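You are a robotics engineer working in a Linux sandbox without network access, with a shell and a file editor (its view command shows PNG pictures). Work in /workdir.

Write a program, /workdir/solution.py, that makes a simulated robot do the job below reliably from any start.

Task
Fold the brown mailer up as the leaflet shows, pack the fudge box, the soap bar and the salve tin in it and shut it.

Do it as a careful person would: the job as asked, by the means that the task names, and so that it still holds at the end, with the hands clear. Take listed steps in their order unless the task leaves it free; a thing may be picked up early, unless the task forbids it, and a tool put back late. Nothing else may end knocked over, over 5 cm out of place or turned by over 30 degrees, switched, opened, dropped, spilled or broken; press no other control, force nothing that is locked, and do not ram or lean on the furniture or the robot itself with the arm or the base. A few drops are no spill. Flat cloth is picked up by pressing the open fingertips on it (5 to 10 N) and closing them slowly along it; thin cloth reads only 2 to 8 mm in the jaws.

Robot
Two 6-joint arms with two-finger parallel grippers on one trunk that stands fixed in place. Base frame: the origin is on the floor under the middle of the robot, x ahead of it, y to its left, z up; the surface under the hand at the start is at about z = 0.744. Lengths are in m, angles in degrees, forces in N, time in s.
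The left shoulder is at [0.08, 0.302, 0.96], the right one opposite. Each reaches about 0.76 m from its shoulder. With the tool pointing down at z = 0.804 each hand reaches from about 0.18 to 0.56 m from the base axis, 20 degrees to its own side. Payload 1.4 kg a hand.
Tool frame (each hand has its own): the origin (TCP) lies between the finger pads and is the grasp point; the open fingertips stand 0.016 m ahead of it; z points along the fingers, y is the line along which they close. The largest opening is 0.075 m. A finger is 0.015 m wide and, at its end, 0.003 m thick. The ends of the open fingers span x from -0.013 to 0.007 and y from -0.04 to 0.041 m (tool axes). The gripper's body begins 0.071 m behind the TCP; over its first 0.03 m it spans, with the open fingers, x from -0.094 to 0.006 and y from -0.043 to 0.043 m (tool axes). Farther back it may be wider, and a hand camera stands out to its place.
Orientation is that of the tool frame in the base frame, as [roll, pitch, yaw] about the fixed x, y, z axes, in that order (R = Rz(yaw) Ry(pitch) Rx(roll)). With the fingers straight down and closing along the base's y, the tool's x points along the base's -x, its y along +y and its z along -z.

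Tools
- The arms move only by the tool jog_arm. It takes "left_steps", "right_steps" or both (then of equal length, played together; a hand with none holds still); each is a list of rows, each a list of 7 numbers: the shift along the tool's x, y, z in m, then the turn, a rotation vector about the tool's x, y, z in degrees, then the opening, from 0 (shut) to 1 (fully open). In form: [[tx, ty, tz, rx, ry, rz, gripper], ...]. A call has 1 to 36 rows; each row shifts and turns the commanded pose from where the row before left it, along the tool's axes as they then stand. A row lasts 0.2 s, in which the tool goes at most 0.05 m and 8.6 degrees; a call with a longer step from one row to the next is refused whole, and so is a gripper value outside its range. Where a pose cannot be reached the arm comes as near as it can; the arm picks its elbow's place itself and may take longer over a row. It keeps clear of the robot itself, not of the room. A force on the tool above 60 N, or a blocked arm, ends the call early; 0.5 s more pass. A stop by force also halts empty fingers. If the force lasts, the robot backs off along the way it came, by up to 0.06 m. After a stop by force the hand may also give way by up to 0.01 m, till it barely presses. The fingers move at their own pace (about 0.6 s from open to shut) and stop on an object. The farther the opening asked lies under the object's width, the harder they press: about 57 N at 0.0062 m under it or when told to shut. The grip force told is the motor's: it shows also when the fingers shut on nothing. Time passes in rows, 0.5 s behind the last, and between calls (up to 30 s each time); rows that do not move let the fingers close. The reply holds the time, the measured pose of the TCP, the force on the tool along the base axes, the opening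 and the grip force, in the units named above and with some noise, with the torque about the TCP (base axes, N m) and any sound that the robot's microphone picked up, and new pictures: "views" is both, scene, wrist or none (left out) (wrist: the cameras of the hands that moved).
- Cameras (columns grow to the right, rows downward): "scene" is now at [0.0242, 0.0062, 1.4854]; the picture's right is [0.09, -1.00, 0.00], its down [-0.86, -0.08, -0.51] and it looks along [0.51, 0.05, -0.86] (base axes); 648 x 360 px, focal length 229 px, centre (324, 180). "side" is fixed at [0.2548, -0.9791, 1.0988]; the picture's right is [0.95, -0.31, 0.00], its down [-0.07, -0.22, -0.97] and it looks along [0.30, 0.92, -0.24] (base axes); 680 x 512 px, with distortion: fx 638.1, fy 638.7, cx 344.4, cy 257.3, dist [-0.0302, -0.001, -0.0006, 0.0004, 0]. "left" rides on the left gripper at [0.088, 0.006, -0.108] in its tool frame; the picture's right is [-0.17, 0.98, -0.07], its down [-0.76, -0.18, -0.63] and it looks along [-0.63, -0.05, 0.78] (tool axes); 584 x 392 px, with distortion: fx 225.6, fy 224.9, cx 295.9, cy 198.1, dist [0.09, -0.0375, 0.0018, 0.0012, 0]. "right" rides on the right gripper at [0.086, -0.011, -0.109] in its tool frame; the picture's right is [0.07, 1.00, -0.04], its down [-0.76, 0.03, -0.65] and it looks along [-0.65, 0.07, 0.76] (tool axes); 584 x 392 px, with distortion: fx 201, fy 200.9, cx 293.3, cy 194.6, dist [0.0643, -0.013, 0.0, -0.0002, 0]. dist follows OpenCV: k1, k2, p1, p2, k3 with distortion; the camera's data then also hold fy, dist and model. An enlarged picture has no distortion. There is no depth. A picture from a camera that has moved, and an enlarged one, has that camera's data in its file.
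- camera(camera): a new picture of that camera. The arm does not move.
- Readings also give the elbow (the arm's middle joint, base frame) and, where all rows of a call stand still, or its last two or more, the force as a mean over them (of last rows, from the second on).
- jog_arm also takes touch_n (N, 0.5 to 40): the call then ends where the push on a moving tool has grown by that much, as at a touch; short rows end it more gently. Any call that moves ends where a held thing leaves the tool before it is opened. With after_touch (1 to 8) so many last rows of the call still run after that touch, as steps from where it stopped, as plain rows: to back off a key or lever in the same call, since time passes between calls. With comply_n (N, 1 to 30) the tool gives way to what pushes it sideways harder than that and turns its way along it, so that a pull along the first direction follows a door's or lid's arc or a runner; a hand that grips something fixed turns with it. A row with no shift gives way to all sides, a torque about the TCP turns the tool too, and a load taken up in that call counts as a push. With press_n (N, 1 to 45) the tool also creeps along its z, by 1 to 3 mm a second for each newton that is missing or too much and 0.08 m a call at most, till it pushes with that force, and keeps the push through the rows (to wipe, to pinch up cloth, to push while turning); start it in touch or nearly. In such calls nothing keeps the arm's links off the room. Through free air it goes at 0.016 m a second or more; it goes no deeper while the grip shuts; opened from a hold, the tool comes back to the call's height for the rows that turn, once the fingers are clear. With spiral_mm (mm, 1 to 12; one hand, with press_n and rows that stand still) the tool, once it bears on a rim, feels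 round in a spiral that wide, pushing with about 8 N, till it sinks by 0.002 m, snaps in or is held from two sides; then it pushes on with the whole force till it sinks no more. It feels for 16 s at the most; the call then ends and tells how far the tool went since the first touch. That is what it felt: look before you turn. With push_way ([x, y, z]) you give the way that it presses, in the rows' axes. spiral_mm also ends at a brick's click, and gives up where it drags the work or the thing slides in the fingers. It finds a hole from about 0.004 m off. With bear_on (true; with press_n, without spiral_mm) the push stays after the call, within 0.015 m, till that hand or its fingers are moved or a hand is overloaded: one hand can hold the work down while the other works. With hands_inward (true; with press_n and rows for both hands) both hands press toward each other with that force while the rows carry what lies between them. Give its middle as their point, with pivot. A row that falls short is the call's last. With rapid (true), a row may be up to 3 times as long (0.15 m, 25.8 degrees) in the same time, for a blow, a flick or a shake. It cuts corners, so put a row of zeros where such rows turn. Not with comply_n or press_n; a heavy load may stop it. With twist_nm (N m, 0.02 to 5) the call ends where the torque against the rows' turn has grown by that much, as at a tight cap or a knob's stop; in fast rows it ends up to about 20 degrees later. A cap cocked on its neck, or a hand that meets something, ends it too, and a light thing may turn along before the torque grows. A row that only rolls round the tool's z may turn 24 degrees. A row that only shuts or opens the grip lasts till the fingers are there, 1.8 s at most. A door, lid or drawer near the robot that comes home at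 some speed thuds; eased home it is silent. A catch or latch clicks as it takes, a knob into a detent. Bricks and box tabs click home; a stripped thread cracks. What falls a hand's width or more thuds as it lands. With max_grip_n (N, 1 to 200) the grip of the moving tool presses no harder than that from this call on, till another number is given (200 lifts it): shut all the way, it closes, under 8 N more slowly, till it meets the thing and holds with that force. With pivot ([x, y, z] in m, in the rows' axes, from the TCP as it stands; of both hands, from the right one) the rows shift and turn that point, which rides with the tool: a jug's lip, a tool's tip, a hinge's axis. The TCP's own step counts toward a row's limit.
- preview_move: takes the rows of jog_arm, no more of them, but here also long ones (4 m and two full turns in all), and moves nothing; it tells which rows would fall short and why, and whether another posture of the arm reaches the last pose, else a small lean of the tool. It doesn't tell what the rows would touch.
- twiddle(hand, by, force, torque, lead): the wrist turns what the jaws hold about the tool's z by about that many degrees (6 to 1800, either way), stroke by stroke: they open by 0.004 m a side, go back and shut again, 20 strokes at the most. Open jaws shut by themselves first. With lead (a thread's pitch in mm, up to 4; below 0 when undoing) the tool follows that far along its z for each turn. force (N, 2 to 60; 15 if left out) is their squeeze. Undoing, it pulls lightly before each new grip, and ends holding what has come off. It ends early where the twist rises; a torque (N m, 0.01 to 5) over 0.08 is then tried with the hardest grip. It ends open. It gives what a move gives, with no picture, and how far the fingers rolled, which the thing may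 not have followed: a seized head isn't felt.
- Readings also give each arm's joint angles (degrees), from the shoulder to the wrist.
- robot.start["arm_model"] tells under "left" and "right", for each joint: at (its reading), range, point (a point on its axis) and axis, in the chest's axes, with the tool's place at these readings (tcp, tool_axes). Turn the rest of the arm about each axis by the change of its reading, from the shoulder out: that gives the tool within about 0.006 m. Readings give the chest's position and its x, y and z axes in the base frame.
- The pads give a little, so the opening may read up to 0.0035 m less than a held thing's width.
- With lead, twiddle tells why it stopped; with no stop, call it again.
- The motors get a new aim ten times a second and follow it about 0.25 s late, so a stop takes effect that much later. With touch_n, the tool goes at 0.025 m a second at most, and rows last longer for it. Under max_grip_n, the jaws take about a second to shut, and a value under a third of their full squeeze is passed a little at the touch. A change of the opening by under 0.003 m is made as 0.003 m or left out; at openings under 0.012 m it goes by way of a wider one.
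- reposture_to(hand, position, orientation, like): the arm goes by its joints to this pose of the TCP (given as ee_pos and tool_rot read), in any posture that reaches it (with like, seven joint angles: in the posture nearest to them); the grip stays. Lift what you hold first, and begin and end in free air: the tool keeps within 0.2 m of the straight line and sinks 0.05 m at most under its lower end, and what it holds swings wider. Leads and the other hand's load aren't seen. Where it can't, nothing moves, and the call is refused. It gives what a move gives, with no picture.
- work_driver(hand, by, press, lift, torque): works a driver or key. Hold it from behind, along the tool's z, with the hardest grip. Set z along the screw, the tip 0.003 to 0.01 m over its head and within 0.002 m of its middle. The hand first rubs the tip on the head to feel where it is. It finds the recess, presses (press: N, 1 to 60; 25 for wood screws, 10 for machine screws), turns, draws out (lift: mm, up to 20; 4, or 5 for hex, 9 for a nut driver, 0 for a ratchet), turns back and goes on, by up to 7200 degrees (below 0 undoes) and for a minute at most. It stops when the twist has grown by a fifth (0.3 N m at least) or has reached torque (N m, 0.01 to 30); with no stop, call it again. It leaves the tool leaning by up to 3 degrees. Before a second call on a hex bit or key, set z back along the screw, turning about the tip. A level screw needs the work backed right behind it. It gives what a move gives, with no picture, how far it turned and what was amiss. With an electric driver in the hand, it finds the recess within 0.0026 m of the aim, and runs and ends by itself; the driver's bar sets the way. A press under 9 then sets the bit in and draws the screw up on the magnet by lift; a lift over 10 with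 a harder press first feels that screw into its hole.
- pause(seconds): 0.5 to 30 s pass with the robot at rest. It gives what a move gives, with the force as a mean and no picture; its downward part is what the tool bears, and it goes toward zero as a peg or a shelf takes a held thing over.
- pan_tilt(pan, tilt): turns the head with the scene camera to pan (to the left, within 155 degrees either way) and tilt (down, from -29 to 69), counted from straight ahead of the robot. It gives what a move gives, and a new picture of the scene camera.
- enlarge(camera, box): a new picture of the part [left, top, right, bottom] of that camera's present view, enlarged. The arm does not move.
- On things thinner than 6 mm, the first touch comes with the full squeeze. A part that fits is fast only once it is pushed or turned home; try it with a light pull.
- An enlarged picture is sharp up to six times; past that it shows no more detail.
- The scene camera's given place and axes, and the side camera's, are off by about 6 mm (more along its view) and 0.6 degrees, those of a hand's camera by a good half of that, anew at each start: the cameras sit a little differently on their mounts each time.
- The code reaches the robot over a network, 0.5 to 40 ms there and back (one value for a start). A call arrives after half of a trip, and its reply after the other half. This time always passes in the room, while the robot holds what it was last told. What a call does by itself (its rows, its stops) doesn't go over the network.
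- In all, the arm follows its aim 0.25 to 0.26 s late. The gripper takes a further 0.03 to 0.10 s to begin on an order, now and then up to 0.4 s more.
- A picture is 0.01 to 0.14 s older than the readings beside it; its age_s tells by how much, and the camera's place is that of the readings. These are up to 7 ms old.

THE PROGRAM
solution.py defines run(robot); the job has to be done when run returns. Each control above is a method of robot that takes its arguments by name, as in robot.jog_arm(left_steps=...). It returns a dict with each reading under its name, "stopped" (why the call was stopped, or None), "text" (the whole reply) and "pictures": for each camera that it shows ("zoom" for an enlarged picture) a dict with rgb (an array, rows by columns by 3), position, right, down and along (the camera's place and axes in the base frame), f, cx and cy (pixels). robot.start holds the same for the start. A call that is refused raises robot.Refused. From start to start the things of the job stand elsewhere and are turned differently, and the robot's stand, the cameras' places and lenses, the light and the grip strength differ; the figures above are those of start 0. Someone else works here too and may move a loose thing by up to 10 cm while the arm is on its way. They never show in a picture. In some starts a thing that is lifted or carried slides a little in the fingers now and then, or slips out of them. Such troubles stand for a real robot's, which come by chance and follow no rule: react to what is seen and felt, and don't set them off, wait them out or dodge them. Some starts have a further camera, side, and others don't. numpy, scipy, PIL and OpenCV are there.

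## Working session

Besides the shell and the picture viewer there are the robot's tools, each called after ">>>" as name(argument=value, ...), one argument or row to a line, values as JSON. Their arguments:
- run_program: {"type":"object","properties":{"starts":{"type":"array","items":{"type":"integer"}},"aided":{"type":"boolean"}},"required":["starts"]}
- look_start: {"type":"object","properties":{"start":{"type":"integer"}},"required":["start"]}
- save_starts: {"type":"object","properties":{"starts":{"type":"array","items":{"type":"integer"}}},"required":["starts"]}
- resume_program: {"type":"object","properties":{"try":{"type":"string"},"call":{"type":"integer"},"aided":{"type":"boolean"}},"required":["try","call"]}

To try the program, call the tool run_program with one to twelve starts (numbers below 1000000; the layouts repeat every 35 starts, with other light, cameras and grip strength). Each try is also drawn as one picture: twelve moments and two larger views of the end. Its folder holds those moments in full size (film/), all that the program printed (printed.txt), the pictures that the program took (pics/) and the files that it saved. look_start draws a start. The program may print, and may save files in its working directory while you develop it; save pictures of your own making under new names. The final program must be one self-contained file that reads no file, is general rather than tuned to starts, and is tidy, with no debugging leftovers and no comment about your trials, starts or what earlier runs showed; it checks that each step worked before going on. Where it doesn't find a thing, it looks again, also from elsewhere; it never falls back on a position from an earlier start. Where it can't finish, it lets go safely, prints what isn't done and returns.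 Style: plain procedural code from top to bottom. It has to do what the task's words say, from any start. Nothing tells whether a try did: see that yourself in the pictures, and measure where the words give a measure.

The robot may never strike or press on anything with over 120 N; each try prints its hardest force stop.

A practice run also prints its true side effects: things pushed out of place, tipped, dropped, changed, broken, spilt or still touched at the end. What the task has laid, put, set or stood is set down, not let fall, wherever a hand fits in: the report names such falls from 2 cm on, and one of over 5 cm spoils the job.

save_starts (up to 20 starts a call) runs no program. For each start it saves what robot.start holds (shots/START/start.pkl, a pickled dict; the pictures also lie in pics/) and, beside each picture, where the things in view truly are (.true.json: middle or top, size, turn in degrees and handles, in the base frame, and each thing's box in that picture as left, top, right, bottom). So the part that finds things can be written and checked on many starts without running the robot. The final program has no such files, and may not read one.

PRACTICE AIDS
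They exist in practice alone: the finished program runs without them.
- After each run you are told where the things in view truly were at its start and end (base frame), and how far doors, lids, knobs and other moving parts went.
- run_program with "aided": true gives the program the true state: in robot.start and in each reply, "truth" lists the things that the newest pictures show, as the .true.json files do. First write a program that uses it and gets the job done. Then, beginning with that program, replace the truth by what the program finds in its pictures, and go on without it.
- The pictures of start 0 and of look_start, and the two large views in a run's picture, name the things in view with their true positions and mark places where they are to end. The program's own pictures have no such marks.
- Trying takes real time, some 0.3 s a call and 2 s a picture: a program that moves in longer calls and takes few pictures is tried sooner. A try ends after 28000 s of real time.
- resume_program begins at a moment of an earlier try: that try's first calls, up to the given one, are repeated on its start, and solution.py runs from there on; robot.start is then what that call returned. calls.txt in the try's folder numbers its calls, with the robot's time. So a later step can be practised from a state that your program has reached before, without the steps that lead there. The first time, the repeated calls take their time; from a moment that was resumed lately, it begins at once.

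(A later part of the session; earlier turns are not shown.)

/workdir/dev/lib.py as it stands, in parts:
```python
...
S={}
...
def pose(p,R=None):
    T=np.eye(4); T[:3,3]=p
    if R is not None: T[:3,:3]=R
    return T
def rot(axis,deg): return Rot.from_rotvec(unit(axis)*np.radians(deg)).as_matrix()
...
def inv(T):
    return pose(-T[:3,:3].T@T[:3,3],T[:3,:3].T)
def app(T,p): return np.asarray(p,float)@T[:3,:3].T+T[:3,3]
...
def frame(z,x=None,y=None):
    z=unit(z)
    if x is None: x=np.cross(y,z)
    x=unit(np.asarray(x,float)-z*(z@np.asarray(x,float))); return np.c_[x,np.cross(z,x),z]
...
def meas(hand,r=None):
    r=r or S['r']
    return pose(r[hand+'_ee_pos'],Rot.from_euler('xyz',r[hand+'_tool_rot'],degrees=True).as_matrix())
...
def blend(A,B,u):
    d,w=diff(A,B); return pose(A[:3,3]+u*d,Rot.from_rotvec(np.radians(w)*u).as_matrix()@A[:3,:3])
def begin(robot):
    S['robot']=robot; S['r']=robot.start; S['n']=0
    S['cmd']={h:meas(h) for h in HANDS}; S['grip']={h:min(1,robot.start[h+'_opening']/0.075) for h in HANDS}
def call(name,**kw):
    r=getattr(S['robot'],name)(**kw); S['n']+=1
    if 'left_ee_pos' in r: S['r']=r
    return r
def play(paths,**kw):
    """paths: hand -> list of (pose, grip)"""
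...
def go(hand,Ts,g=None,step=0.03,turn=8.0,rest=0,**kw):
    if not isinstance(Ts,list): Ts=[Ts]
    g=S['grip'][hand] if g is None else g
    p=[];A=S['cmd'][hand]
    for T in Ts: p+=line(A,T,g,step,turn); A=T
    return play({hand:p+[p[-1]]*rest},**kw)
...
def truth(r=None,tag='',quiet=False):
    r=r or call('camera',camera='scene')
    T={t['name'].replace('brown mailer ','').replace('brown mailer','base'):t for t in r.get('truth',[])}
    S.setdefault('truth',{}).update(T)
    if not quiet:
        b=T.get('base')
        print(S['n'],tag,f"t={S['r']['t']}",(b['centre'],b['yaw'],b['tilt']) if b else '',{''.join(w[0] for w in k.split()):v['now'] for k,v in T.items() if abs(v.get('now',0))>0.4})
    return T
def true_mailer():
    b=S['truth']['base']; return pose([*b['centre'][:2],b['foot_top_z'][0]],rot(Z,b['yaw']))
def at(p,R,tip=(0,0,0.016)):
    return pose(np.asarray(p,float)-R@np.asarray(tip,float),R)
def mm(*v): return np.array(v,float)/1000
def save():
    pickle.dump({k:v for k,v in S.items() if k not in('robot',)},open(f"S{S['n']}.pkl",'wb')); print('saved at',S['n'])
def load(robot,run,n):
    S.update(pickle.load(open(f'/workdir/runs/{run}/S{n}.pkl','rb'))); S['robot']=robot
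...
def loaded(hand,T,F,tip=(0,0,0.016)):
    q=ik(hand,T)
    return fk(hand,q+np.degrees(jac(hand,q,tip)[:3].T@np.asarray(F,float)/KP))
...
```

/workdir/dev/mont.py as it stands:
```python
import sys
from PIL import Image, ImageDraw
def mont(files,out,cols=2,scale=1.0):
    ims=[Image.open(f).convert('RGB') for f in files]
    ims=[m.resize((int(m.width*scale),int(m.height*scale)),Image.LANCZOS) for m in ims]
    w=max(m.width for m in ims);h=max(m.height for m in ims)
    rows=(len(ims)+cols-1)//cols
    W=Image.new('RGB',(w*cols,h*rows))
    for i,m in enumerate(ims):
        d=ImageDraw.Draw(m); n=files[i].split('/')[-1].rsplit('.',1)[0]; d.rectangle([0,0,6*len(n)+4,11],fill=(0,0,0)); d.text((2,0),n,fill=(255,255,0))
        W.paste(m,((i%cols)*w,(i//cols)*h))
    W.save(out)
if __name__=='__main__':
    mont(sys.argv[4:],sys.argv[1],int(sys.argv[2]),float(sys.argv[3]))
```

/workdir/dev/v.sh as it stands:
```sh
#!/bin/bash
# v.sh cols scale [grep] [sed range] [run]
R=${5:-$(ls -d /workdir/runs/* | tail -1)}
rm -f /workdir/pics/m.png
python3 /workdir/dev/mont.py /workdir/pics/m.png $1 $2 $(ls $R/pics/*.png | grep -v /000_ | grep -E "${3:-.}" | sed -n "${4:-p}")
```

>>> run_program(
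  starts=[8],
  aided=true,
)

```text
start 8: the program ran to its end; ended at 58 s after 45 calls; force stops 0; side effects: farm box is still touched; farm box front is still touched; picture: runs/010_start8/film.png
truly, at the start (base frame, m): brown mailer middle [0.368, 0.042, 0.74], turned 1.0 degrees; fudge box middle [0.269, 0.498, 0.75], turned 164.0 degrees; brown mailer inside top [0.368, 0.046, 0.742], turned 1.0 degrees; soap bar middle [0.511, 0.309, 0.749], turned 45.0 degrees; salve tin middle [0.492, -0.259, 0.748], turned 139.0 degrees; brown mailer left front ear middle [0.248, -0.05, 0.74], turned to -0.0 degrees (shut 90.0, open 0.0); brown mailer left outer wall middle [0.237, 0.04, 0.74], turned to -0.0 degrees (shut 90.0, open 0.0); brown mailer front wall middle [0.369, -0.049, 0.74], turned to 0.0 degrees (shut 90.0, open 0.0); brown mailer left wall top middle [0.201, 0.039, 0.74], turned to -0.0 degrees (shut 90.0, open 0.0); brown mailer left inner wall middle [0.166, 0.038, 0.74], turned to -0.0 degrees (shut 90.0, open 0.0); brown mailer left back ear middle [0.245, 0.13, 0.74], turned to 0.0 degrees (shut 90.0, open 0.0); brown mailer lid middle [0.364, 0.223, 0.74], turned to -0.0 degrees (shut 90.0, open 0.0); brown mailer back wall middle [0.366, 0.134, 0.74], turned to -0.0 degrees (shut 90.0, open 0.0); brown mailer left lid wing middle [0.253, 0.222, 0.74], turned to 0.0 degrees (shut 90.0, open 0.0); brown mailer tuck flap middle [0.363, 0.31, 0.74], turned to -0.0 degrees (shut 90.0, open 0.0); brown mailer right front ear middle [0.491, -0.046, 0.74], turned to -0.0 degrees (shut 90.0, open 0.0)
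truly, at the end (base frame, m): brown mailer middle [0.368, 0.041, 0.743], turned 1.0 degrees; fudge box middle [0.269, 0.498, 0.75], turned 164.0 degrees; brown mailer inside top [0.368, 0.045, 0.744], turned 1.0 degrees; soap bar middle [0.511, 0.309, 0.749], turned 45.0 degrees; salve tin middle [0.492, -0.259, 0.748], turned 139.0 degrees; brown mailer front wall middle [0.37, -0.05, 0.75], turned to 4.8 degrees (shut 90.0, open 0.0); brown mailer back wall middle [0.366, 0.133, 0.74], turned to 2.7 degrees (shut 90.0, open 0.0); brown mailer left front ear middle [0.249, -0.051, 0.75], turned to 0.0 degrees (shut 90.0, open 0.0); brown mailer left back ear middle [0.245, 0.129, 0.74], turned to 0.0 degrees (shut 90.0, open 0.0); brown mailer left outer wall middle [0.237, 0.038, 0.743], turned to 0.5 degrees (shut 90.0, open 0.0); brown mailer lid middle [0.364, 0.222, 0.741], turned to 0.1 degrees (shut 90.0, open 0.0); brown mailer right front ear middle [0.491, -0.046, 0.75], turned to 0.1 degrees (shut 90.0, open 0.0); brown mailer left lid wing middle [0.253, 0.221, 0.741], turned to 0.0 degrees (shut 90.0, open 0.0); brown mailer left wall top middle [0.201, 0.038, 0.744], turned to -0.0 degrees (shut 90.0, open 0.0); brown mailer right back ear middle [0.487, 0.134, 0.74], turned to 0.0 degrees (shut 90.0, open 0.0); brown mailer right outer wall middle [0.499, 0.044, 0.743], turned to 0.4 degrees (shut 90.0, open 0.0)
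truly, parts that move: brown mailer left front ear turns from 90 (shut) to 0 (open) degrees: -0 at the start, -0 to -0 on the way, 0 at the end; brown mailer left outer wall turns from 90 (shut) to 0 (open) degrees: -0 at the start, -0 to 0.5 on the way, 0.5 at the end; brown mailer front wall turns from 90 (shut) to 0 (open) degrees: 0 at the start, 0 to 4.8 on the way, 4.8 at the end; brown mailer left wall top turns from 90 (shut) to 0 (open) degrees: -0 at the start, -0 to -0 on the way, -0 at the end; brown mailer left inner wall turns from 90 (shut) to 0 (open) degrees: -0 at the start, -0 to -0 on the way, -0 at the end; brown mailer left back ear turns from 90 (shut) to 0 (open) degrees: 0 at the start, 0 to 0 on the way, 0 at the end; brown mailer lid turns from 90 (shut) to 0 (open) degrees: -0 at the start, -0 to 0.1 on the way, 0.1 at the end; brown mailer back wall turns from 90 (shut) to 0 (open) degrees: -0 at the start, -0 to 2.9 on the way, 2.7 at the end
0  t=0.0 ([0.368, 0.042, 0.74], 1.0, 0) {}
saved at 4
tilt 30 [ -27.1717 -112.2546    3.1511]
[-21.0682 -90.8423  15.381 ]
10  t=17.0 ([0.368, 0.04, 0.74], 1.0, 0) {}
[-22.7758 -90.1269  20.661 ]
12  t=18.4 ([0.368, 0.04, 0.74], 1.0, 0) {}
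[-24.2612 -89.3832  27.6528]
14  t=20.4 ([0.368, 0.04, 0.74], 1.0, 0) {}
tilt 20 [ -23.8456 -112.4334    1.2896]
[ -23.2622 -111.6484    4.0578]
20  t=29.6 ([0.368, 0.04, 0.74], 1.0, 0) {'fw': 2.2}
[-17.9562 -89.6519  18.2953]
22  t=31.0 ([0.368, 0.041, 0.74], 1.0, 0) {'fw': 0.9}
[-17.6544 -86.671   24.1984]
24  t=33.0 ([0.368, 0.041, 0.74], 1.0, 0) {'fw': 0.9}
tilt 10 [ -28.2375 -112.4707    0.6881]
[ -27.5671 -111.525     2.8237]
30  t=42.1 ([0.368, 0.041, 0.74], 1.0, 0) {'fw': 2.1}
[ -27.7904 -111.6585    6.1946]
32  t=43.5 ([0.368, 0.041, 0.741], 1.0, 1) {'fw': 3.5, 'bw': 0.5}
[ -27.7929 -111.0477   14.5869]
34  t=45.5 ([0.368, 0.041, 0.743], 1.0, 3) {'fw': 4.7, 'bw': 2.9, 'low': 0.5, 'row': 0.5}
tilt 0 [ -24.9483 -111.2233    0.9713]
[ -24.8251 -110.4732    4.3535]
40  t=55.0 ([0.368, 0.041, 0.741], 1.0, 0) {'fw': 3.4}
[ -24.5604 -110.5997    6.4196]
42  t=56.4 ([0.368, 0.041, 0.741], 1.0, 1) {'fw': 3.7, 'bw': 0.5}
[ -24.7101 -109.6921   14.4888]
44  t=58.4 ([0.368, 0.041, 0.743], 1.0, 3) {'fw': 4.8, 'bw': 2.7}
saved at 45
```

```bash
cd /workdir && cat > solution.py <<'E'
import sys; sys.path.insert(0,'/workdir/dev')
from lib import *
def run(robot):
    begin(robot); S['cams']=robot.start['pictures']; truth(robot.start); M=true_mailer()
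    RL=frame([0,-np.sin(0.8),-np.cos(0.8)],x=-X)
    go('right',pose([0.3,-0.15,0.9],S['cmd']['right'][:3,:3]))
    go('left',M@at(mm(30,15,30),RL),0)
    go('left',M@at(mm(30,15,-8),RL),step=0.005)
    tipR=mm(-3,-38,16); h='right'
    go('left',loaded('left',meas('left'),[0,0,-15]))
    truth(quiet=True); M=true_mailer(); Rm=M[:3,:3]
    RR=lambda t: rot(X,t)@frame(-Z,x=-X)
    tip=lambda: app(inv(M)@meas(h),tipR)*1000
    go(h,M@at(mm(-60,-135,30),RR(5),tipR))
    go(h,M@at(mm(-60,-135,-12),RR(5),tipR),step=0.006,rest=1); z0=tip()[2]
    go(h,loaded(h,M@at(mm(-60,-115,z0),RR(5),tipR),Rm@[0,5,-2],tipR),step=0.005,rest=1); p=tip(); print(p)
    for angs in (range(0,16,2),range(16,31,3),range(33,46,3)):
        go(h,[loaded(h,M@at(mm(*p)+0.064*np.array([0,1-np.cos(b),np.sin(b)]),RR(5),tipR),Rm@rot(X,-np.degrees(b))@[0,4,1],tipR) for b in np.radians(angs)],step=0.004,rest=3)
        print(tip(),S['r']['right_mean force']); T=truth(call('camera',camera='right'))
    save()
    go(h,meas(h)); go(h,pose(Rm@mm(0,-30,0))@meas(h),step=0.004)
    truth(call('camera',camera='right')); call('pause',seconds=5); truth(call('camera',camera='right'))
    call('camera',camera='side')
    save()
E
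```

```text
(no output)
```

>>> run_program(
  starts=[8],
  aided=true,
)

```text
start 8: the program ran to its end; ended at 30 s after 20 calls; force stops 0; side effects: farm box is still touched; picture: runs/011_start8/film.png
truly, at the start (base frame, m): brown mailer middle [0.368, 0.042, 0.74], turned 1.0 degrees; fudge box middle [0.269, 0.498, 0.75], turned 164.0 degrees; brown mailer inside top [0.368, 0.046, 0.742], turned 1.0 degrees; soap bar middle [0.511, 0.309, 0.749], turned 45.0 degrees; salve tin middle [0.492, -0.259, 0.748], turned 139.0 degrees; brown mailer left front ear middle [0.248, -0.05, 0.74], turned to -0.0 degrees (shut 90.0, open 0.0); brown mailer left outer wall middle [0.237, 0.04, 0.74], turned to -0.0 degrees (shut 90.0, open 0.0); brown mailer front wall middle [0.369, -0.049, 0.74], turned to 0.0 degrees (shut 90.0, open 0.0); brown mailer left wall top middle [0.201, 0.039, 0.74], turned to -0.0 degrees (shut 90.0, open 0.0); brown mailer left inner wall middle [0.166, 0.038, 0.74], turned to -0.0 degrees (shut 90.0, open 0.0); brown mailer left back ear middle [0.245, 0.13, 0.74], turned to 0.0 degrees (shut 90.0, open 0.0); brown mailer lid middle [0.364, 0.223, 0.74], turned to -0.0 degrees (shut 90.0, open 0.0); brown mailer back wall middle [0.366, 0.134, 0.74], turned to -0.0 degrees (shut 90.0, open 0.0); brown mailer left lid wing middle [0.253, 0.222, 0.74], turned to 0.0 degrees (shut 90.0, open 0.0); brown mailer tuck flap middle [0.363, 0.31, 0.74], turned to -0.0 degrees (shut 90.0, open 0.0); brown mailer right front ear middle [0.491, -0.046, 0.74], turned to -0.0 degrees (shut 90.0, open 0.0)
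truly, at the end (base frame, m): brown mailer middle [0.368, 0.043, 0.74], turned 1.0 degrees; fudge box middle [0.269, 0.498, 0.75], turned 164.0 degrees; brown mailer inside top [0.368, 0.047, 0.742], turned 1.0 degrees; soap bar middle [0.511, 0.309, 0.749], turned 45.0 degrees; salve tin middle [0.492, -0.259, 0.748], turned 139.0 degrees; brown mailer back wall middle [0.367, 0.134, 0.74], turned to 0.0 degrees (shut 90.0, open 0.0); brown mailer front wall middle [0.369, -0.049, 0.741], turned to 0.6 degrees (shut 90.0, open 0.0); brown mailer left front ear middle [0.248, -0.049, 0.741], turned to 0.0 degrees (shut 90.0, open 0.0); brown mailer right outer wall middle [0.499, 0.044, 0.74], turned to 0.0 degrees (shut 90.0, open 0.0); brown mailer right back ear middle [0.488, 0.134, 0.74], turned to 0.0 degrees (shut 90.0, open 0.0); brown mailer left outer wall middle [0.237, 0.041, 0.74], turned to 0.0 degrees (shut 90.0, open 0.0); brown mailer right wall top middle [0.535, 0.045, 0.74], turned to -0.0 degrees (shut 90.0, open 0.0); brown mailer right front ear middle [0.49, -0.046, 0.741], turned to 0.0 degrees (shut 90.0, open 0.0); brown mailer left wall top middle [0.201, 0.04, 0.74], turned to -0.0 degrees (shut 90.0, open 0.0); brown mailer lid middle [0.365, 0.224, 0.74], turned to -0.0 degrees (shut 90.0, open 0.0); brown mailer left back ear middle [0.245, 0.131, 0.74], turned to 0.0 degrees (shut 90.0, open 0.0)
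truly, parts that move: brown mailer left front ear turns from 90 (shut) to 0 (open) degrees: -0 at the start, -0 to -0 on the way, 0 at the end; brown mailer left outer wall turns from 90 (shut) to 0 (open) degrees: -0 at the start, -0 to -0 on the way, 0 at the end; brown mailer front wall turns from 90 (shut) to 0 (open) degrees: 0 at the start, 0 to 0.6 on the way, 0.6 at the end; brown mailer left wall top turns from 90 (shut) to 0 (open) degrees: -0 at the start, -0 to -0 on the way, -0 at the end; brown mailer left inner wall turns from 90 (shut) to 0 (open) degrees: -0 at the start, -0 to -0 on the way, -0 at the end; brown mailer left back ear turns from 90 (shut) to 0 (open) degrees: 0 at the start, 0 to 0 on the way, 0 at the end; brown mailer lid turns from 90 (shut) to 0 (open) degrees: -0 at the start, -0 to -0 on the way, -0 at the end; brown mailer back wall turns from 90 (shut) to 0 (open) degrees: -0 at the start, -0 to -0 on the way, 0 at the end
0  t=0.0 ([0.368, 0.042, 0.74], 1.0, 0) {}
[ -57.5096 -110.696     0.611 ]
[-47.6912 -86.3093  17.8772] [1.18, 0.49, -0.56]
10  t=17.2 ([0.368, 0.043, 0.74], 1.0, 0) {'fw': 0.6}
[-48.7935 -80.8063  27.4643] [0.1, -0.11, -1.07]
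12  t=19.4 ([0.368, 0.043, 0.74], 1.0, 0) {'fw': 0.6}
[-50.9064 -70.3409  41.9606] [-0.13, -0.36, -0.91]
14  t=21.8 ([0.368, 0.043, 0.74], 1.0, 0) {'fw': 0.6}
saved at 14
17  t=24.7 ([0.368, 0.043, 0.74], 1.0, 0) {'fw': 0.6}
19  t=30.3 ([0.368, 0.043, 0.74], 1.0, 0) {'fw': 0.6}
saved at 20
```

```bash
cd /workdir && dev/v.sh 3 0.7 'right|side' '3p;5p;6p'
```

```text
(no output)
```

View /workdir/pics/m.png

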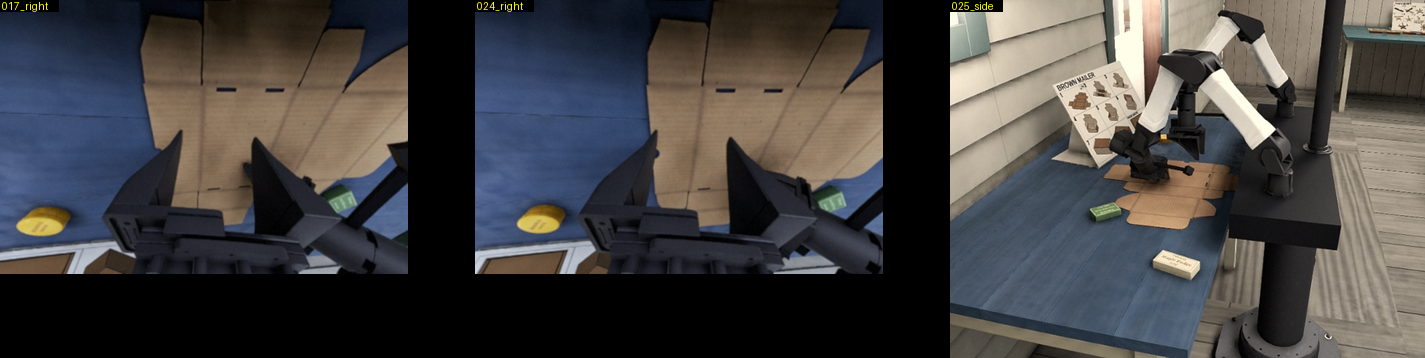

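```bash
cd /workdir && cat > solution.py <<'E'
import sys; sys.path.insert(0,'/workdir/dev')
from lib import *
def run(robot):
    load(robot,'011_start8',20)
    tipR=mm(-3,-38,16); h='right'
    M=true_mailer(); Rm=M[:3,:3]
    go('left',loaded('left',meas('left'),Rm@[0,-4,-20]))
    RR=lambda t: rot(X,t)@frame(-Z,x=-X)
    tip=lambda: app(inv(M)@meas(h),tipR)*1000
    go(h,M@at(mm(-30,-135,30),RR(5),tipR))
    go(h,M@at(mm(-30,-135,-12),RR(5),tipR),step=0.006,rest=1); z0=tip()[2]
    go(h,loaded(h,M@at(mm(-30,-112,z0),RR(5),tipR),Rm@[0,9,-2],tipR),step=0.005,rest=1); p=tip(); print(p)
    for angs in (range(0,7,2),range(8,16,2),range(16,31,3),range(33,46,3)):
        go(h,[loaded(h,M@at(mm(*p)+0.064*np.array([0,1-np.cos(b),np.sin(b)]),RR(5),tipR),Rm@rot(X,-np.degrees(b))@[0,8,1],tipR) for b in np.radians(angs)],step=0.004,rest=3)
        print(tip(),S['r']['right_mean force']); T=truth(call('camera',camera='right'))
    save()
    go(h,meas(h)); go(h,pose(Rm@mm(0,-30,0))@meas(h),step=0.004)
    truth(call('camera',camera='right')); call('pause',seconds=5); truth(call('camera',camera='right'))
    call('camera',camera='side')
    save()
E
```

```text
(no output)
```

>>> resume_program(
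  try="011_start8",
  call=20,
  aided=true,
)

```text
start 8: the program ran to its end; ended at 56 s after 18 calls; force stops 0; side effects: farm box is still touched; picture: runs/012_start8/film.png
truly, at the start (base frame, m): brown mailer middle [0.368, 0.042, 0.74], turned 1.0 degrees; fudge box middle [0.269, 0.498, 0.75], turned 164.0 degrees; brown mailer inside top [0.368, 0.046, 0.742], turned 1.0 degrees; soap bar middle [0.511, 0.309, 0.749], turned 45.0 degrees; salve tin middle [0.492, -0.259, 0.748], turned 139.0 degrees; brown mailer left front ear middle [0.248, -0.05, 0.74], turned to -0.0 degrees (shut 90.0, open 0.0); brown mailer left outer wall middle [0.237, 0.04, 0.74], turned to -0.0 degrees (shut 90.0, open 0.0); brown mailer front wall middle [0.369, -0.049, 0.74], turned to 0.0 degrees (shut 90.0, open 0.0); brown mailer left wall top middle [0.201, 0.039, 0.74], turned to -0.0 degrees (shut 90.0, open 0.0); brown mailer left inner wall middle [0.166, 0.038, 0.74], turned to -0.0 degrees (shut 90.0, open 0.0); brown mailer left back ear middle [0.245, 0.13, 0.74], turned to 0.0 degrees (shut 90.0, open 0.0); brown mailer lid middle [0.364, 0.223, 0.74], turned to -0.0 degrees (shut 90.0, open 0.0); brown mailer back wall middle [0.366, 0.134, 0.74], turned to -0.0 degrees (shut 90.0, open 0.0); brown mailer left lid wing middle [0.253, 0.222, 0.74], turned to 0.0 degrees (shut 90.0, open 0.0); brown mailer tuck flap middle [0.363, 0.31, 0.74], turned to -0.0 degrees (shut 90.0, open 0.0); brown mailer right front ear middle [0.491, -0.046, 0.74], turned to -0.0 degrees (shut 90.0, open 0.0)
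truly, at the end (base frame, m): brown mailer middle [0.368, 0.043, 0.74], turned 0.0 degrees; fudge box middle [0.269, 0.498, 0.75], turned 164.0 degrees; brown mailer inside top [0.368, 0.047, 0.742], turned 0.0 degrees; soap bar middle [0.511, 0.309, 0.749], turned 45.0 degrees; salve tin middle [0.492, -0.259, 0.748], turned 139.0 degrees; brown mailer front wall middle [0.368, -0.048, 0.742], turned to 3.7 degrees (shut 90.0, open 0.0); brown mailer back wall middle [0.367, 0.135, 0.74], turned to 0.0 degrees (shut 90.0, open 0.0); brown mailer right outer wall middle [0.499, 0.044, 0.74], turned to 0.0 degrees (shut 90.0, open 0.0); brown mailer right back ear middle [0.488, 0.134, 0.74], turned to 0.0 degrees (shut 90.0, open 0.0); brown mailer left front ear middle [0.247, -0.048, 0.742], turned to 0.0 degrees (shut 90.0, open 0.0); brown mailer left outer wall middle [0.237, 0.042, 0.74], turned to 0.1 degrees (shut 90.0, open 0.0); brown mailer right wall top middle [0.535, 0.045, 0.74], turned to 0.0 degrees (shut 90.0, open 0.0); brown mailer right front ear middle [0.49, -0.046, 0.742], turned to 0.0 degrees (shut 90.0, open 0.0); brown mailer lid middle [0.366, 0.225, 0.74], turned to -0.0 degrees (shut 90.0, open 0.0); brown mailer left wall top middle [0.201, 0.042, 0.74], turned to -0.0 degrees (shut 90.0, open 0.0); brown mailer left back ear middle [0.246, 0.132, 0.74], turned to 0.0 degrees (shut 90.0, open 0.0)
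truly, parts that move: brown mailer left front ear turns from 90 (shut) to 0 (open) degrees: -0 at the start, -0 to -0 on the way, 0 at the end; brown mailer left outer wall turns from 90 (shut) to 0 (open) degrees: -0 at the start, -0 to 0.1 on the way, 0.1 at the end; brown mailer front wall turns from 90 (shut) to 0 (open) degrees: 0 at the start, 0 to 13.5 on the way, 3.7 at the end; brown mailer left wall top turns from 90 (shut) to 0 (open) degrees: -0 at the start, -0 to -0 on the way, -0 at the end; brown mailer left inner wall turns from 90 (shut) to 0 (open) degrees: -0 at the start, -0 to -0 on the way, -0 at the end; brown mailer left back ear turns from 90 (shut) to 0 (open) degrees: 0 at the start, 0 to 0 on the way, 0 at the end; brown mailer lid turns from 90 (shut) to 0 (open) degrees: -0 at the start, -0 to -0 on the way, -0 at the end; brown mailer back wall turns from 90 (shut) to 0 (open) degrees: -0 at the start, -0 to -0 on the way, 0 at the end
[ -28.6837 -109.6093    0.4553]
[ -28.6143 -109.877     3.6329] [-1.48, -7.83, -1.15]
26  t=40.7 ([0.368, 0.043, 0.74], 1.0, 0) {'fw': 3.2}
[ -28.7072 -109.5686    7.6285] [-0.99, -8.52, -1.88]
28  t=42.7 ([0.368, 0.043, 0.74], 1.0, 0) {'fw': 6.3}
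[ -28.7063 -108.1263   15.6394] [-1.82, -8.89, -2.21]
30  t=44.9 ([0.368, 0.043, 0.74], 1.0, 0) {'fw': 13.5}
[-21.569  -57.341   34.0382] [0.92, 0.55, -0.64]
32  t=47.1 ([0.368, 0.043, 0.74], 0.0, 0) {'fw': 3.7}
saved at 32
35  t=50.3 ([0.368, 0.043, 0.74], 0.0, 0) {'fw': 3.7}
37  t=55.9 ([0.368, 0.043, 0.74], 0.0, 0) {'fw': 3.7}
saved at 38
```

```bash
cd /workdir && cat > solution.py <<'E'
import sys; sys.path.insert(0,'/workdir/dev')
from lib import *
def run(robot):
    load(robot,'012_start8',38)
    tipR=mm(-3,-38,16); h='right'
    M=true_mailer(); Rm=M[:3,:3]
    go('left',loaded('left',meas('left'),Rm@[0,-2,-20]))
    RR=lambda t: rot(X,t)@frame(-Z,x=-X)
    tip=lambda: app(inv(M)@meas(h),tipR)*1000
    def st():
        print(np.round(tip(),1),S['r'].get('right_mean force'),end=' '); return truth(call('camera',camera='right'))
    go(h,M@at(mm(-30,-135,30),RR(50),tipR))
    go(h,M@at(mm(-30,-135,-8),RR(50),tipR),step=0.006,rest=1); z0=tip()[2]
    for y in (-110,-100,-90,-80):
        go(h,loaded(h,M@at(mm(-30,y,z0),RR(50),tipR),Rm@[0,3,-1.5],tipR),step=0.005,rest=3); st()
    save()
    call('camera',camera='side')
    go(h,M@at(mm(-30,-135,5),RR(50),tipR),step=0.005,rest=3); st()
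E
```

```text
(no output)
```

>>> resume_program(
  try="012_start8",
  call=38,
  aided=true,
)

```text
start 8: the program ran to its end; ended at 72 s after 14 calls; force stops 0; side effects: farm box is still touched; picture: runs/013_start8/film.png
truly, at the start (base frame, m): brown mailer middle [0.368, 0.042, 0.74], turned 1.0 degrees; fudge box middle [0.269, 0.498, 0.75], turned 164.0 degrees; brown mailer inside top [0.368, 0.046, 0.742], turned 1.0 degrees; soap bar middle [0.511, 0.309, 0.749], turned 45.0 degrees; salve tin middle [0.492, -0.259, 0.748], turned 139.0 degrees; brown mailer left front ear middle [0.248, -0.05, 0.74], turned to -0.0 degrees (shut 90.0, open 0.0); brown mailer left outer wall middle [0.237, 0.04, 0.74], turned to -0.0 degrees (shut 90.0, open 0.0); brown mailer front wall middle [0.369, -0.049, 0.74], turned to 0.0 degrees (shut 90.0, open 0.0); brown mailer left wall top middle [0.201, 0.039, 0.74], turned to -0.0 degrees (shut 90.0, open 0.0); brown mailer left inner wall middle [0.166, 0.038, 0.74], turned to -0.0 degrees (shut 90.0, open 0.0); brown mailer left back ear middle [0.245, 0.13, 0.74], turned to 0.0 degrees (shut 90.0, open 0.0); brown mailer lid middle [0.364, 0.223, 0.74], turned to -0.0 degrees (shut 90.0, open 0.0); brown mailer back wall middle [0.366, 0.134, 0.74], turned to -0.0 degrees (shut 90.0, open 0.0); brown mailer left lid wing middle [0.253, 0.222, 0.74], turned to 0.0 degrees (shut 90.0, open 0.0); brown mailer tuck flap middle [0.363, 0.31, 0.74], turned to -0.0 degrees (shut 90.0, open 0.0); brown mailer right front ear middle [0.491, -0.046, 0.74], turned to -0.0 degrees (shut 90.0, open 0.0)
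truly, at the end (base frame, m): brown mailer middle [0.368, 0.043, 0.74], turned 0.0 degrees; fudge box middle [0.269, 0.498, 0.75], turned 164.0 degrees; brown mailer inside top [0.368, 0.047, 0.742], turned 0.0 degrees; soap bar middle [0.511, 0.309, 0.749], turned 45.0 degrees; salve tin middle [0.492, -0.259, 0.748], turned 139.0 degrees; brown mailer front wall middle [0.368, -0.048, 0.744], turned to 6.3 degrees (shut 90.0, open 0.0); brown mailer back wall middle [0.367, 0.135, 0.74], turned to 0.0 degrees (shut 90.0, open 0.0); brown mailer right outer wall middle [0.499, 0.044, 0.74], turned to 0.0 degrees (shut 90.0, open 0.0); brown mailer left front ear middle [0.247, -0.048, 0.744], turned to 0.0 degrees (shut 90.0, open 0.0); brown mailer right back ear middle [0.488, 0.134, 0.74], turned to 0.0 degrees (shut 90.0, open 0.0); brown mailer right wall top middle [0.535, 0.044, 0.74], turned to 0.0 degrees (shut 90.0, open 0.0); brown mailer right front ear middle [0.49, -0.046, 0.744], turned to 0.0 degrees (shut 90.0, open 0.0); brown mailer lid middle [0.366, 0.225, 0.74], turned to -0.0 degrees (shut 90.0, open 0.0); brown mailer left outer wall middle [0.237, 0.042, 0.74], turned to 0.1 degrees (shut 90.0, open 0.0); brown mailer left back ear middle [0.246, 0.132, 0.74], turned to 0.0 degrees (shut 90.0, open 0.0); brown mailer right inner wall middle [0.57, 0.045, 0.74], turned to -0.0 degrees (shut 90.0, open 0.0)
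truly, parts that move: brown mailer left front ear turns from 90 (shut) to 0 (open) degrees: -0 at the start, -0 to -0 on the way, 0 at the end; brown mailer left outer wall turns from 90 (shut) to 0 (open) degrees: -0 at the start, -0 to 0.1 on the way, 0.1 at the end; brown mailer front wall turns from 90 (shut) to 0 (open) degrees: 0 at the start, 0 to 13.5 on the way, 6.3 at the end; brown mailer left wall top turns from 90 (shut) to 0 (open) degrees: -0 at the start, -0 to -0 on the way, -0 at the end; brown mailer left inner wall turns from 90 (shut) to 0 (open) degrees: -0 at the start, -0 to -0 on the way, -0 at the end; brown mailer left back ear turns from 90 (shut) to 0 (open) degrees: 0 at the start, 0 to 0 on the way, 0 at the end; brown mailer lid turns from 90 (shut) to 0 (open) degrees: -0 at the start, -0 to -0 on the way, -0 at the end; brown mailer back wall turns from 90 (shut) to 0 (open) degrees: -0 at the start, -0 to -0 on the way, 0 at the end
[ -28.  -111.8    0.1] [-0.73, -4.0, 2.39] 43  t=62.9 ([0.368, 0.043, 0.74], 0.0, 0) {'fw': 5.5}
[ -27.5 -108.9    0.2] [-0.24, -9.22, 5.71] 45  t=64.7 ([0.368, 0.043, 0.74], 0.0, 0) {'fw': 7.1}
[ -26.9 -105.2    0.3] [-0.4, -12.4, 8.06] 47  t=66.5 ([0.368, 0.043, 0.74], 0.0, 0) {'fw': 9.2}
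[ -26.2 -101.8    0.3] [-0.76, -15.58, 10.85] 49  t=68.3 ([0.368, 0.043, 0.74], 0.0, 0) {'fw': 11.4}
saved at 49
[ -27.9 -135.2    2.8] [1.06, 0.87, -0.92] 52  t=72.2 ([0.368, 0.043, 0.74], 0.0, 0) {'fw': 6.3}
```

```bash
cd /workdir && cat > solution.py <<'E'
import sys; sys.path.insert(0,'/workdir/dev')
from lib import *
def run(robot):
    load(robot,'013_start8',49)
    tipR=mm(-3,-38,16); h='right'
    M=true_mailer(); Rm=M[:3,:3]
    RR=lambda t: rot(X,t)@frame(-Z,x=-X)
    tip=lambda: app(inv(M)@meas(h),tipR)*1000
    def st(tag=''):
        print(np.round(tip(),1),S['r'].get('right_mean force'),end=' '); return truth(call('camera',camera='right'),tag)
    hy=-47
    def P(a,r=50): return mm(-30,hy-r*np.cos(np.radians(a)),r*np.sin(np.radians(a)))
    go(h,M@at(P(0),RR(50),tipR),step=0.01,rest=1)
    last=0
    for a in (20,40,60):
        go(h,[M@at(P(b),RR(min(50,80-b)),tipR) for b in np.linspace(last,a,5)],step=0.005,rest=3); st('in %d'%a)
        go(h,[M@at(P(b),RR(min(50,80-b)),tipR) for b in np.linspace(a,max(3,a-45),5)],step=0.005,rest=3); st('out'); last=max(3,a-45)
    call('pause',seconds=20); st('wait')
    save()
    call('camera',camera='side')
E
```

```text
(no output)
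```

>>> resume_program(
  try="013_start8",
  call=49,
  aided=true,
)

```text
start 8: the program ran to its end; ended at 109 s after 16 calls; force stops 0; side effects: farm box is still touched; farm box front is still touched; picture: runs/014_start8/film.png
truly, at the start (base frame, m): brown mailer middle [0.368, 0.042, 0.74], turned 1.0 degrees; fudge box middle [0.269, 0.498, 0.75], turned 164.0 degrees; brown mailer inside top [0.368, 0.046, 0.742], turned 1.0 degrees; soap bar middle [0.511, 0.309, 0.749], turned 45.0 degrees; salve tin middle [0.492, -0.259, 0.748], turned 139.0 degrees; brown mailer left front ear middle [0.248, -0.05, 0.74], turned to -0.0 degrees (shut 90.0, open 0.0); brown mailer left outer wall middle [0.237, 0.04, 0.74], turned to -0.0 degrees (shut 90.0, open 0.0); brown mailer front wall middle [0.369, -0.049, 0.74], turned to 0.0 degrees (shut 90.0, open 0.0); brown mailer left wall top middle [0.201, 0.039, 0.74], turned to -0.0 degrees (shut 90.0, open 0.0); brown mailer left inner wall middle [0.166, 0.038, 0.74], turned to -0.0 degrees (shut 90.0, open 0.0); brown mailer left back ear middle [0.245, 0.13, 0.74], turned to 0.0 degrees (shut 90.0, open 0.0); brown mailer lid middle [0.364, 0.223, 0.74], turned to -0.0 degrees (shut 90.0, open 0.0); brown mailer back wall middle [0.366, 0.134, 0.74], turned to -0.0 degrees (shut 90.0, open 0.0); brown mailer left lid wing middle [0.253, 0.222, 0.74], turned to 0.0 degrees (shut 90.0, open 0.0); brown mailer tuck flap middle [0.363, 0.31, 0.74], turned to -0.0 degrees (shut 90.0, open 0.0); brown mailer right front ear middle [0.491, -0.046, 0.74], turned to -0.0 degrees (shut 90.0, open 0.0)
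truly, at the end (base frame, m): brown mailer middle [0.368, 0.043, 0.74], turned 0.0 degrees; fudge box middle [0.269, 0.498, 0.75], turned 164.0 degrees; brown mailer inside top [0.368, 0.047, 0.742], turned 0.0 degrees; soap bar middle [0.511, 0.309, 0.749], turned 45.0 degrees; salve tin middle [0.492, -0.259, 0.748], turned 139.0 degrees; brown mailer front wall middle [0.368, -0.045, 0.753], turned to 23.9 degrees (shut 90.0, open 0.0); brown mailer back wall middle [0.367, 0.135, 0.74], turned to 0.0 degrees (shut 90.0, open 0.0); brown mailer left front ear middle [0.247, -0.045, 0.753], turned to 0.0 degrees (shut 90.0, open 0.0); brown mailer right outer wall middle [0.499, 0.044, 0.74], turned to 0.0 degrees (shut 90.0, open 0.0); brown mailer right back ear middle [0.488, 0.134, 0.74], turned to 0.0 degrees (shut 90.0, open 0.0); brown mailer right wall top middle [0.535, 0.044, 0.74], turned to -0.0 degrees (shut 90.0, open 0.0); brown mailer right front ear middle [0.49, -0.043, 0.753], turned to 0.0 degrees (shut 90.0, open 0.0); brown mailer left outer wall middle [0.237, 0.042, 0.74], turned to 0.1 degrees (shut 90.0, open 0.0); brown mailer lid middle [0.366, 0.225, 0.74], turned to -0.0 degrees (shut 90.0, open 0.0); brown mailer left back ear middle [0.246, 0.132, 0.74], turned to 0.0 degrees (shut 90.0, open 0.0); brown mailer right inner wall middle [0.57, 0.045, 0.74], turned to -0.0 degrees (shut 90.0, open 0.0)
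truly, parts that move: brown mailer left front ear turns from 90 (shut) to 0 (open) degrees: -0 at the start, -0 to -0 on the way, 0 at the end; brown mailer left outer wall turns from 90 (shut) to 0 (open) degrees: -0 at the start, -0 to 0.1 on the way, 0.1 at the end; brown mailer front wall turns from 90 (shut) to 0 (open) degrees: 0 at the start, 0 to 47.6 on the way, 23.9 at the end; brown mailer left wall top turns from 90 (shut) to 0 (open) degrees: -0 at the start, -0 to -0 on the way, -0 at the end; brown mailer left inner wall turns from 90 (shut) to 0 (open) degrees: -0 at the start, -0 to -0 on the way, -0 at the end; brown mailer left back ear turns from 90 (shut) to 0 (open) degrees: 0 at the start, 0 to 0 on the way, 0 at the end; brown mailer lid turns from 90 (shut) to 0 (open) degrees: -0 at the start, -0 to -0 on the way, -0 at the end; brown mailer back wall turns from 90 (shut) to 0 (open) degrees: -0 at the start, -0 to -0 on the way, 0 at the end
[ -25.6 -102.4    7.4] [1.54, -1.34, -4.06] 52 in 20 t=71.9 ([0.368, 0.043, 0.74], 0.0, 0) {'fw': 16.0}
[ -25.6 -103.6    1.2] [-0.26, -2.36, 2.21] 54 out t=74.0 ([0.368, 0.043, 0.74], 0.0, 0) {'fw': 10.9}
[-24.2 -99.8  17.4] [0.79, -1.86, -5.03] 56 in 40 t=77.2 ([0.368, 0.043, 0.74], 0.0, 0) {'fw': 25.4}
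[ -26.1 -102.9    0.9] [-0.98, -1.39, 1.89] 58 out t=80.4 ([0.368, 0.043, 0.74], 0.0, 0) {'fw': 11.8}
[-25.8 -87.4  35.3] [-0.69, -3.29, -2.89] 60 in 60 t=84.6 ([0.368, 0.043, 0.74], 0.0, 0) {'fw': 47.6}
[-27.  -97.4  12.9] [-0.44, -0.51, 1.34] 62 out t=88.2 ([0.368, 0.043, 0.74], 0.0, 0) {'fw': 24.0}
[-27.  -97.4  12.9] [-0.09, -0.23, 0.59] 64 wait t=108.8 ([0.368, 0.043, 0.74], 0.0, 0) {'fw': 23.9}
saved at 64
```

```bash
cd /workdir && cat > solution.py <<'E'
import sys; sys.path.insert(0,'/workdir/dev')
from lib import *
def run(robot):
    load(robot,'014_start8',64)
    tipR=mm(-3,-38,16); h='right'
    M=true_mailer(); Rm=M[:3,:3]
    RR=lambda t: rot(X,t)@frame(-Z,x=-X)
    def st(tag=''):
        print(S['r'].get('right_mean force'),S['r']['right_moment'],S['r']['right_opening'],end=' '); return truth(call('camera',camera='right'),tag)
    hy=-49
    def P(a,r=50): return mm(-10,hy-r*np.cos(np.radians(a)),r*np.sin(np.radians(a)))
    go(h,[M@at(P(b,45),RR(min(50,90-b)),tipR) for b in np.linspace(20,55,5)],step=0.005)
    G=lambda a: M@at(P(a,30),RR(90-a))
    A=S['cmd'][h]
    play({h:[(blend(A,G(50),u),1-u) for u in np.linspace(0.1,1,10)]+[(G(50),0)]*3}); st('grip')
    go('left',meas('left')); go('left',pose([0,0.12,0.1])@S['cmd']['left']); st()
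    last=50
    for a in (90,110,130,145):
        go(h,[G(b) for b in np.linspace(last,a,5)],turn=5,rest=3); st('in %d'%a)
        if a==130: call('camera',camera='side')
        play({h:[(G(a-25*u),0.8*u) for u in np.linspace(0.1,1,10)]}); st('out'); last=a-25
        if a<145: go(h,G(last),0,rest=4)
    call('pause',seconds=30); st('wait')
    save()
    call('camera',camera='side')
E
```

```text
(no output)
```

>>> resume_program(
  try="014_start8",
  call=64,
  aided=true,
)

```text
start 8: the program ran to its end; ended at 177 s after 29 calls; force stops 0; side effects: none; picture: runs/015_start8/film.png
truly, at the start (base frame, m): brown mailer middle [0.368, 0.042, 0.74], turned 1.0 degrees; fudge box middle [0.269, 0.498, 0.75], turned 164.0 degrees; brown mailer inside top [0.368, 0.046, 0.742], turned 1.0 degrees; soap bar middle [0.511, 0.309, 0.749], turned 45.0 degrees; salve tin middle [0.492, -0.259, 0.748], turned 139.0 degrees; brown mailer left front ear middle [0.248, -0.05, 0.74], turned to -0.0 degrees (shut 90.0, open 0.0); brown mailer left outer wall middle [0.237, 0.04, 0.74], turned to -0.0 degrees (shut 90.0, open 0.0); brown mailer front wall middle [0.369, -0.049, 0.74], turned to 0.0 degrees (shut 90.0, open 0.0); brown mailer left wall top middle [0.201, 0.039, 0.74], turned to -0.0 degrees (shut 90.0, open 0.0); brown mailer left inner wall middle [0.166, 0.038, 0.74], turned to -0.0 degrees (shut 90.0, open 0.0); brown mailer left back ear middle [0.245, 0.13, 0.74], turned to 0.0 degrees (shut 90.0, open 0.0); brown mailer lid middle [0.364, 0.223, 0.74], turned to -0.0 degrees (shut 90.0, open 0.0); brown mailer back wall middle [0.366, 0.134, 0.74], turned to -0.0 degrees (shut 90.0, open 0.0); brown mailer left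 lid wing middle [0.253, 0.222, 0.74], turned to 0.0 degrees (shut 90.0, open 0.0); brown mailer tuck flap middle [0.363, 0.31, 0.74], turned to -0.0 degrees (shut 90.0, open 0.0); brown mailer right front ear middle [0.491, -0.046, 0.74], turned to -0.0 degrees (shut 90.0, open 0.0)
truly, at the end (base frame, m): brown mailer middle [0.383, 0.069, 0.74], turned -3.0 degrees; fudge box middle [0.269, 0.498, 0.75], turned 164.0 degrees; brown mailer inside top [0.384, 0.073, 0.742], turned -3.0 degrees; soap bar middle [0.53, 0.331, 0.749], turned 53.0 degrees; salve tin middle [0.492, -0.259, 0.748], turned 139.0 degrees; brown mailer front wall middle [0.379, -0.007, 0.768], turned to 57.8 degrees (shut 90.0, open 0.0); brown mailer left front ear middle [0.258, 0.001, 0.767], turned to -0.4 degrees (shut 90.0, open 0.0); brown mailer back wall middle [0.389, 0.16, 0.74], turned to -0.0 degrees (shut 90.0, open 0.0); brown mailer lid middle [0.394, 0.25, 0.74], turned to -0.0 degrees (shut 90.0, open 0.0); brown mailer right front ear middle [0.5, -0.014, 0.767], turned to 0.0 degrees (shut 90.0, open 0.0); brown mailer left outer wall middle [0.253, 0.077, 0.74], turned to 0.0 degrees (shut 90.0, open 0.0); brown mailer right back ear middle [0.51, 0.152, 0.741], turned to 0.7 degrees (shut 90.0, open 0.0); brown mailer right lid wing middle [0.505, 0.244, 0.741], turned to 0.8 degrees (shut 90.0, open 0.0); brown mailer left back ear middle [0.268, 0.166, 0.741], turned to 1.0 degrees (shut 90.0, open 0.0); brown mailer left lid wing middle [0.283, 0.257, 0.741], turned to 1.2 degrees (shut 90.0, open 0.0); brown mailer left wall top middle [0.217, 0.079, 0.74], turned to -0.0 degrees (shut 90.0, open 0.0)
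truly, parts that move: brown mailer left front ear turns from 90 (shut) to 0 (open) degrees: -0 at the start, -0.4 to -0 on the way, -0.4 at the end; brown mailer left outer wall turns from 90 (shut) to 0 (open) degrees: -0 at the start, -0 to 1.9 on the way, 0 at the end; brown mailer front wall turns from 90 (shut) to 0 (open) degrees: 0 at the start, 0 to 108.3 on the way, 57.8 at the end; brown mailer left wall top turns from 90 (shut) to 0 (open) degrees: -0 at the start, -0 to -0 on the way, -0 at the end; brown mailer left inner wall turns from 90 (shut) to 0 (open) degrees: -0 at the start, -0 to -0 on the way, -0 at the end; brown mailer left back ear turns from 90 (shut) to 0 (open) degrees: 0 at the start, 0 to 1.3 on the way, 1 at the end; brown mailer lid turns from 90 (shut) to 0 (open) degrees: -0 at the start, -0 to 0.2 on the way, -0 at the end; brown mailer back wall turns from 90 (shut) to 0 (open) degrees: -0 at the start, -0 to 0.7 on the way, -0 at the end
[-4.03, -3.54, 3.76] [-0.03, -0.65, 0.44] 0.0023 67 grip t=115.4 ([0.368, 0.043, 0.74], 0.0, 0) {'fw': 49.7}
None [0.17, -0.19, 0.08] 0.0023 70  t=118.4 ([0.376, 0.049, 0.743], -2.0, 1) {'fw': 47.9, 'bw': 0.7, 'rlw': 0.8, 'rbe': 0.9, 'row': 0.9}
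[-1.84, -1.9, 1.68] [0.23, 0.04, 0.06] 0.0023 72 in 90 t=121.8 ([0.38, 0.05, 0.741], -3.0, 1) {'fw': 86.6, 'bw': 0.5, 'rlw': 0.8, 'rbe': 0.9, 'row': 0.8}
None [-0.01, 0.0, -0.02] 0.06 74 out t=124.4 ([0.379, 0.068, 0.74], -4.0, 0) {'fw': 42.4, 'rbe': 0.9, 'rlw': 0.8}
[-1.52, -1.53, 4.15] [0.26, 0.38, -0.22] 0.0025 77 in 110 t=130.2 ([0.381, 0.057, 0.744], -5.0, 2) {'fw': 104.0, 'low': 1.9, 'rlw': 0.8, 'rbe': 0.9, 'llw': 1.6}
None [-0.04, -0.01, -0.02] 0.06 79 out t=132.7 ([0.378, 0.075, 0.74], -3.0, 0) {'fw': 52.1, 'rbe': 0.8, 'rlw': 0.8, 'lbe': 1.3, 'llw': 1.3}
None [0.52, 0.31, -0.09] 0.0025 82 in 130 t=137.1 ([0.379, 0.056, 0.74], -3.0, 0) {'fw': 106.7, 'low': 0.7, 'rlw': 0.8, 'rbe': 0.8, 'llw': 1.3}
None [-0.07, -0.02, -0.02] 0.0605 85 out t=139.7 ([0.378, 0.073, 0.74], -3.0, 0) {'fw': 55.5, 'rbe': 0.8, 'rlw': 0.8, 'lbe': 1.1, 'llw': 1.2}
None [0.74, 0.01, -0.08] 0.0025 88 in 145 t=143.9 ([0.384, 0.056, 0.74], -2.0, 0) {'fw': 108.3, 'rlw': 0.8, 'rbe': 0.8, 'llw': 1.2}
None [-0.03, 0.0, -0.03] 0.0596 90 out t=146.5 ([0.383, 0.069, 0.74], -3.0, 0) {'fw': 57.8, 'rbe': 0.7, 'rlw': 0.8, 'lbe': 1.0, 'llw': 1.2}
[1.18, 1.19, -0.4] [-0.02, 0.0, 0.01] 0.0596 92 wait t=177.0 ([0.383, 0.069, 0.74], -3.0, 0) {'fw': 57.8, 'rbe': 0.7, 'rlw': 0.8, 'lbe': 1.0, 'llw': 1.2}
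saved at 92
```

```bash
cd /workdir && dev/v.sh 3 0.7 'right|side' '7p;8p;11p'; cat > solution.py <<'E'
import sys; sys.path.insert(0,'/workdir/dev')
from lib import *
def run(robot):
    print(robot.start['text'], robot.start['stopped'])
E
```

```text
(no output)
```

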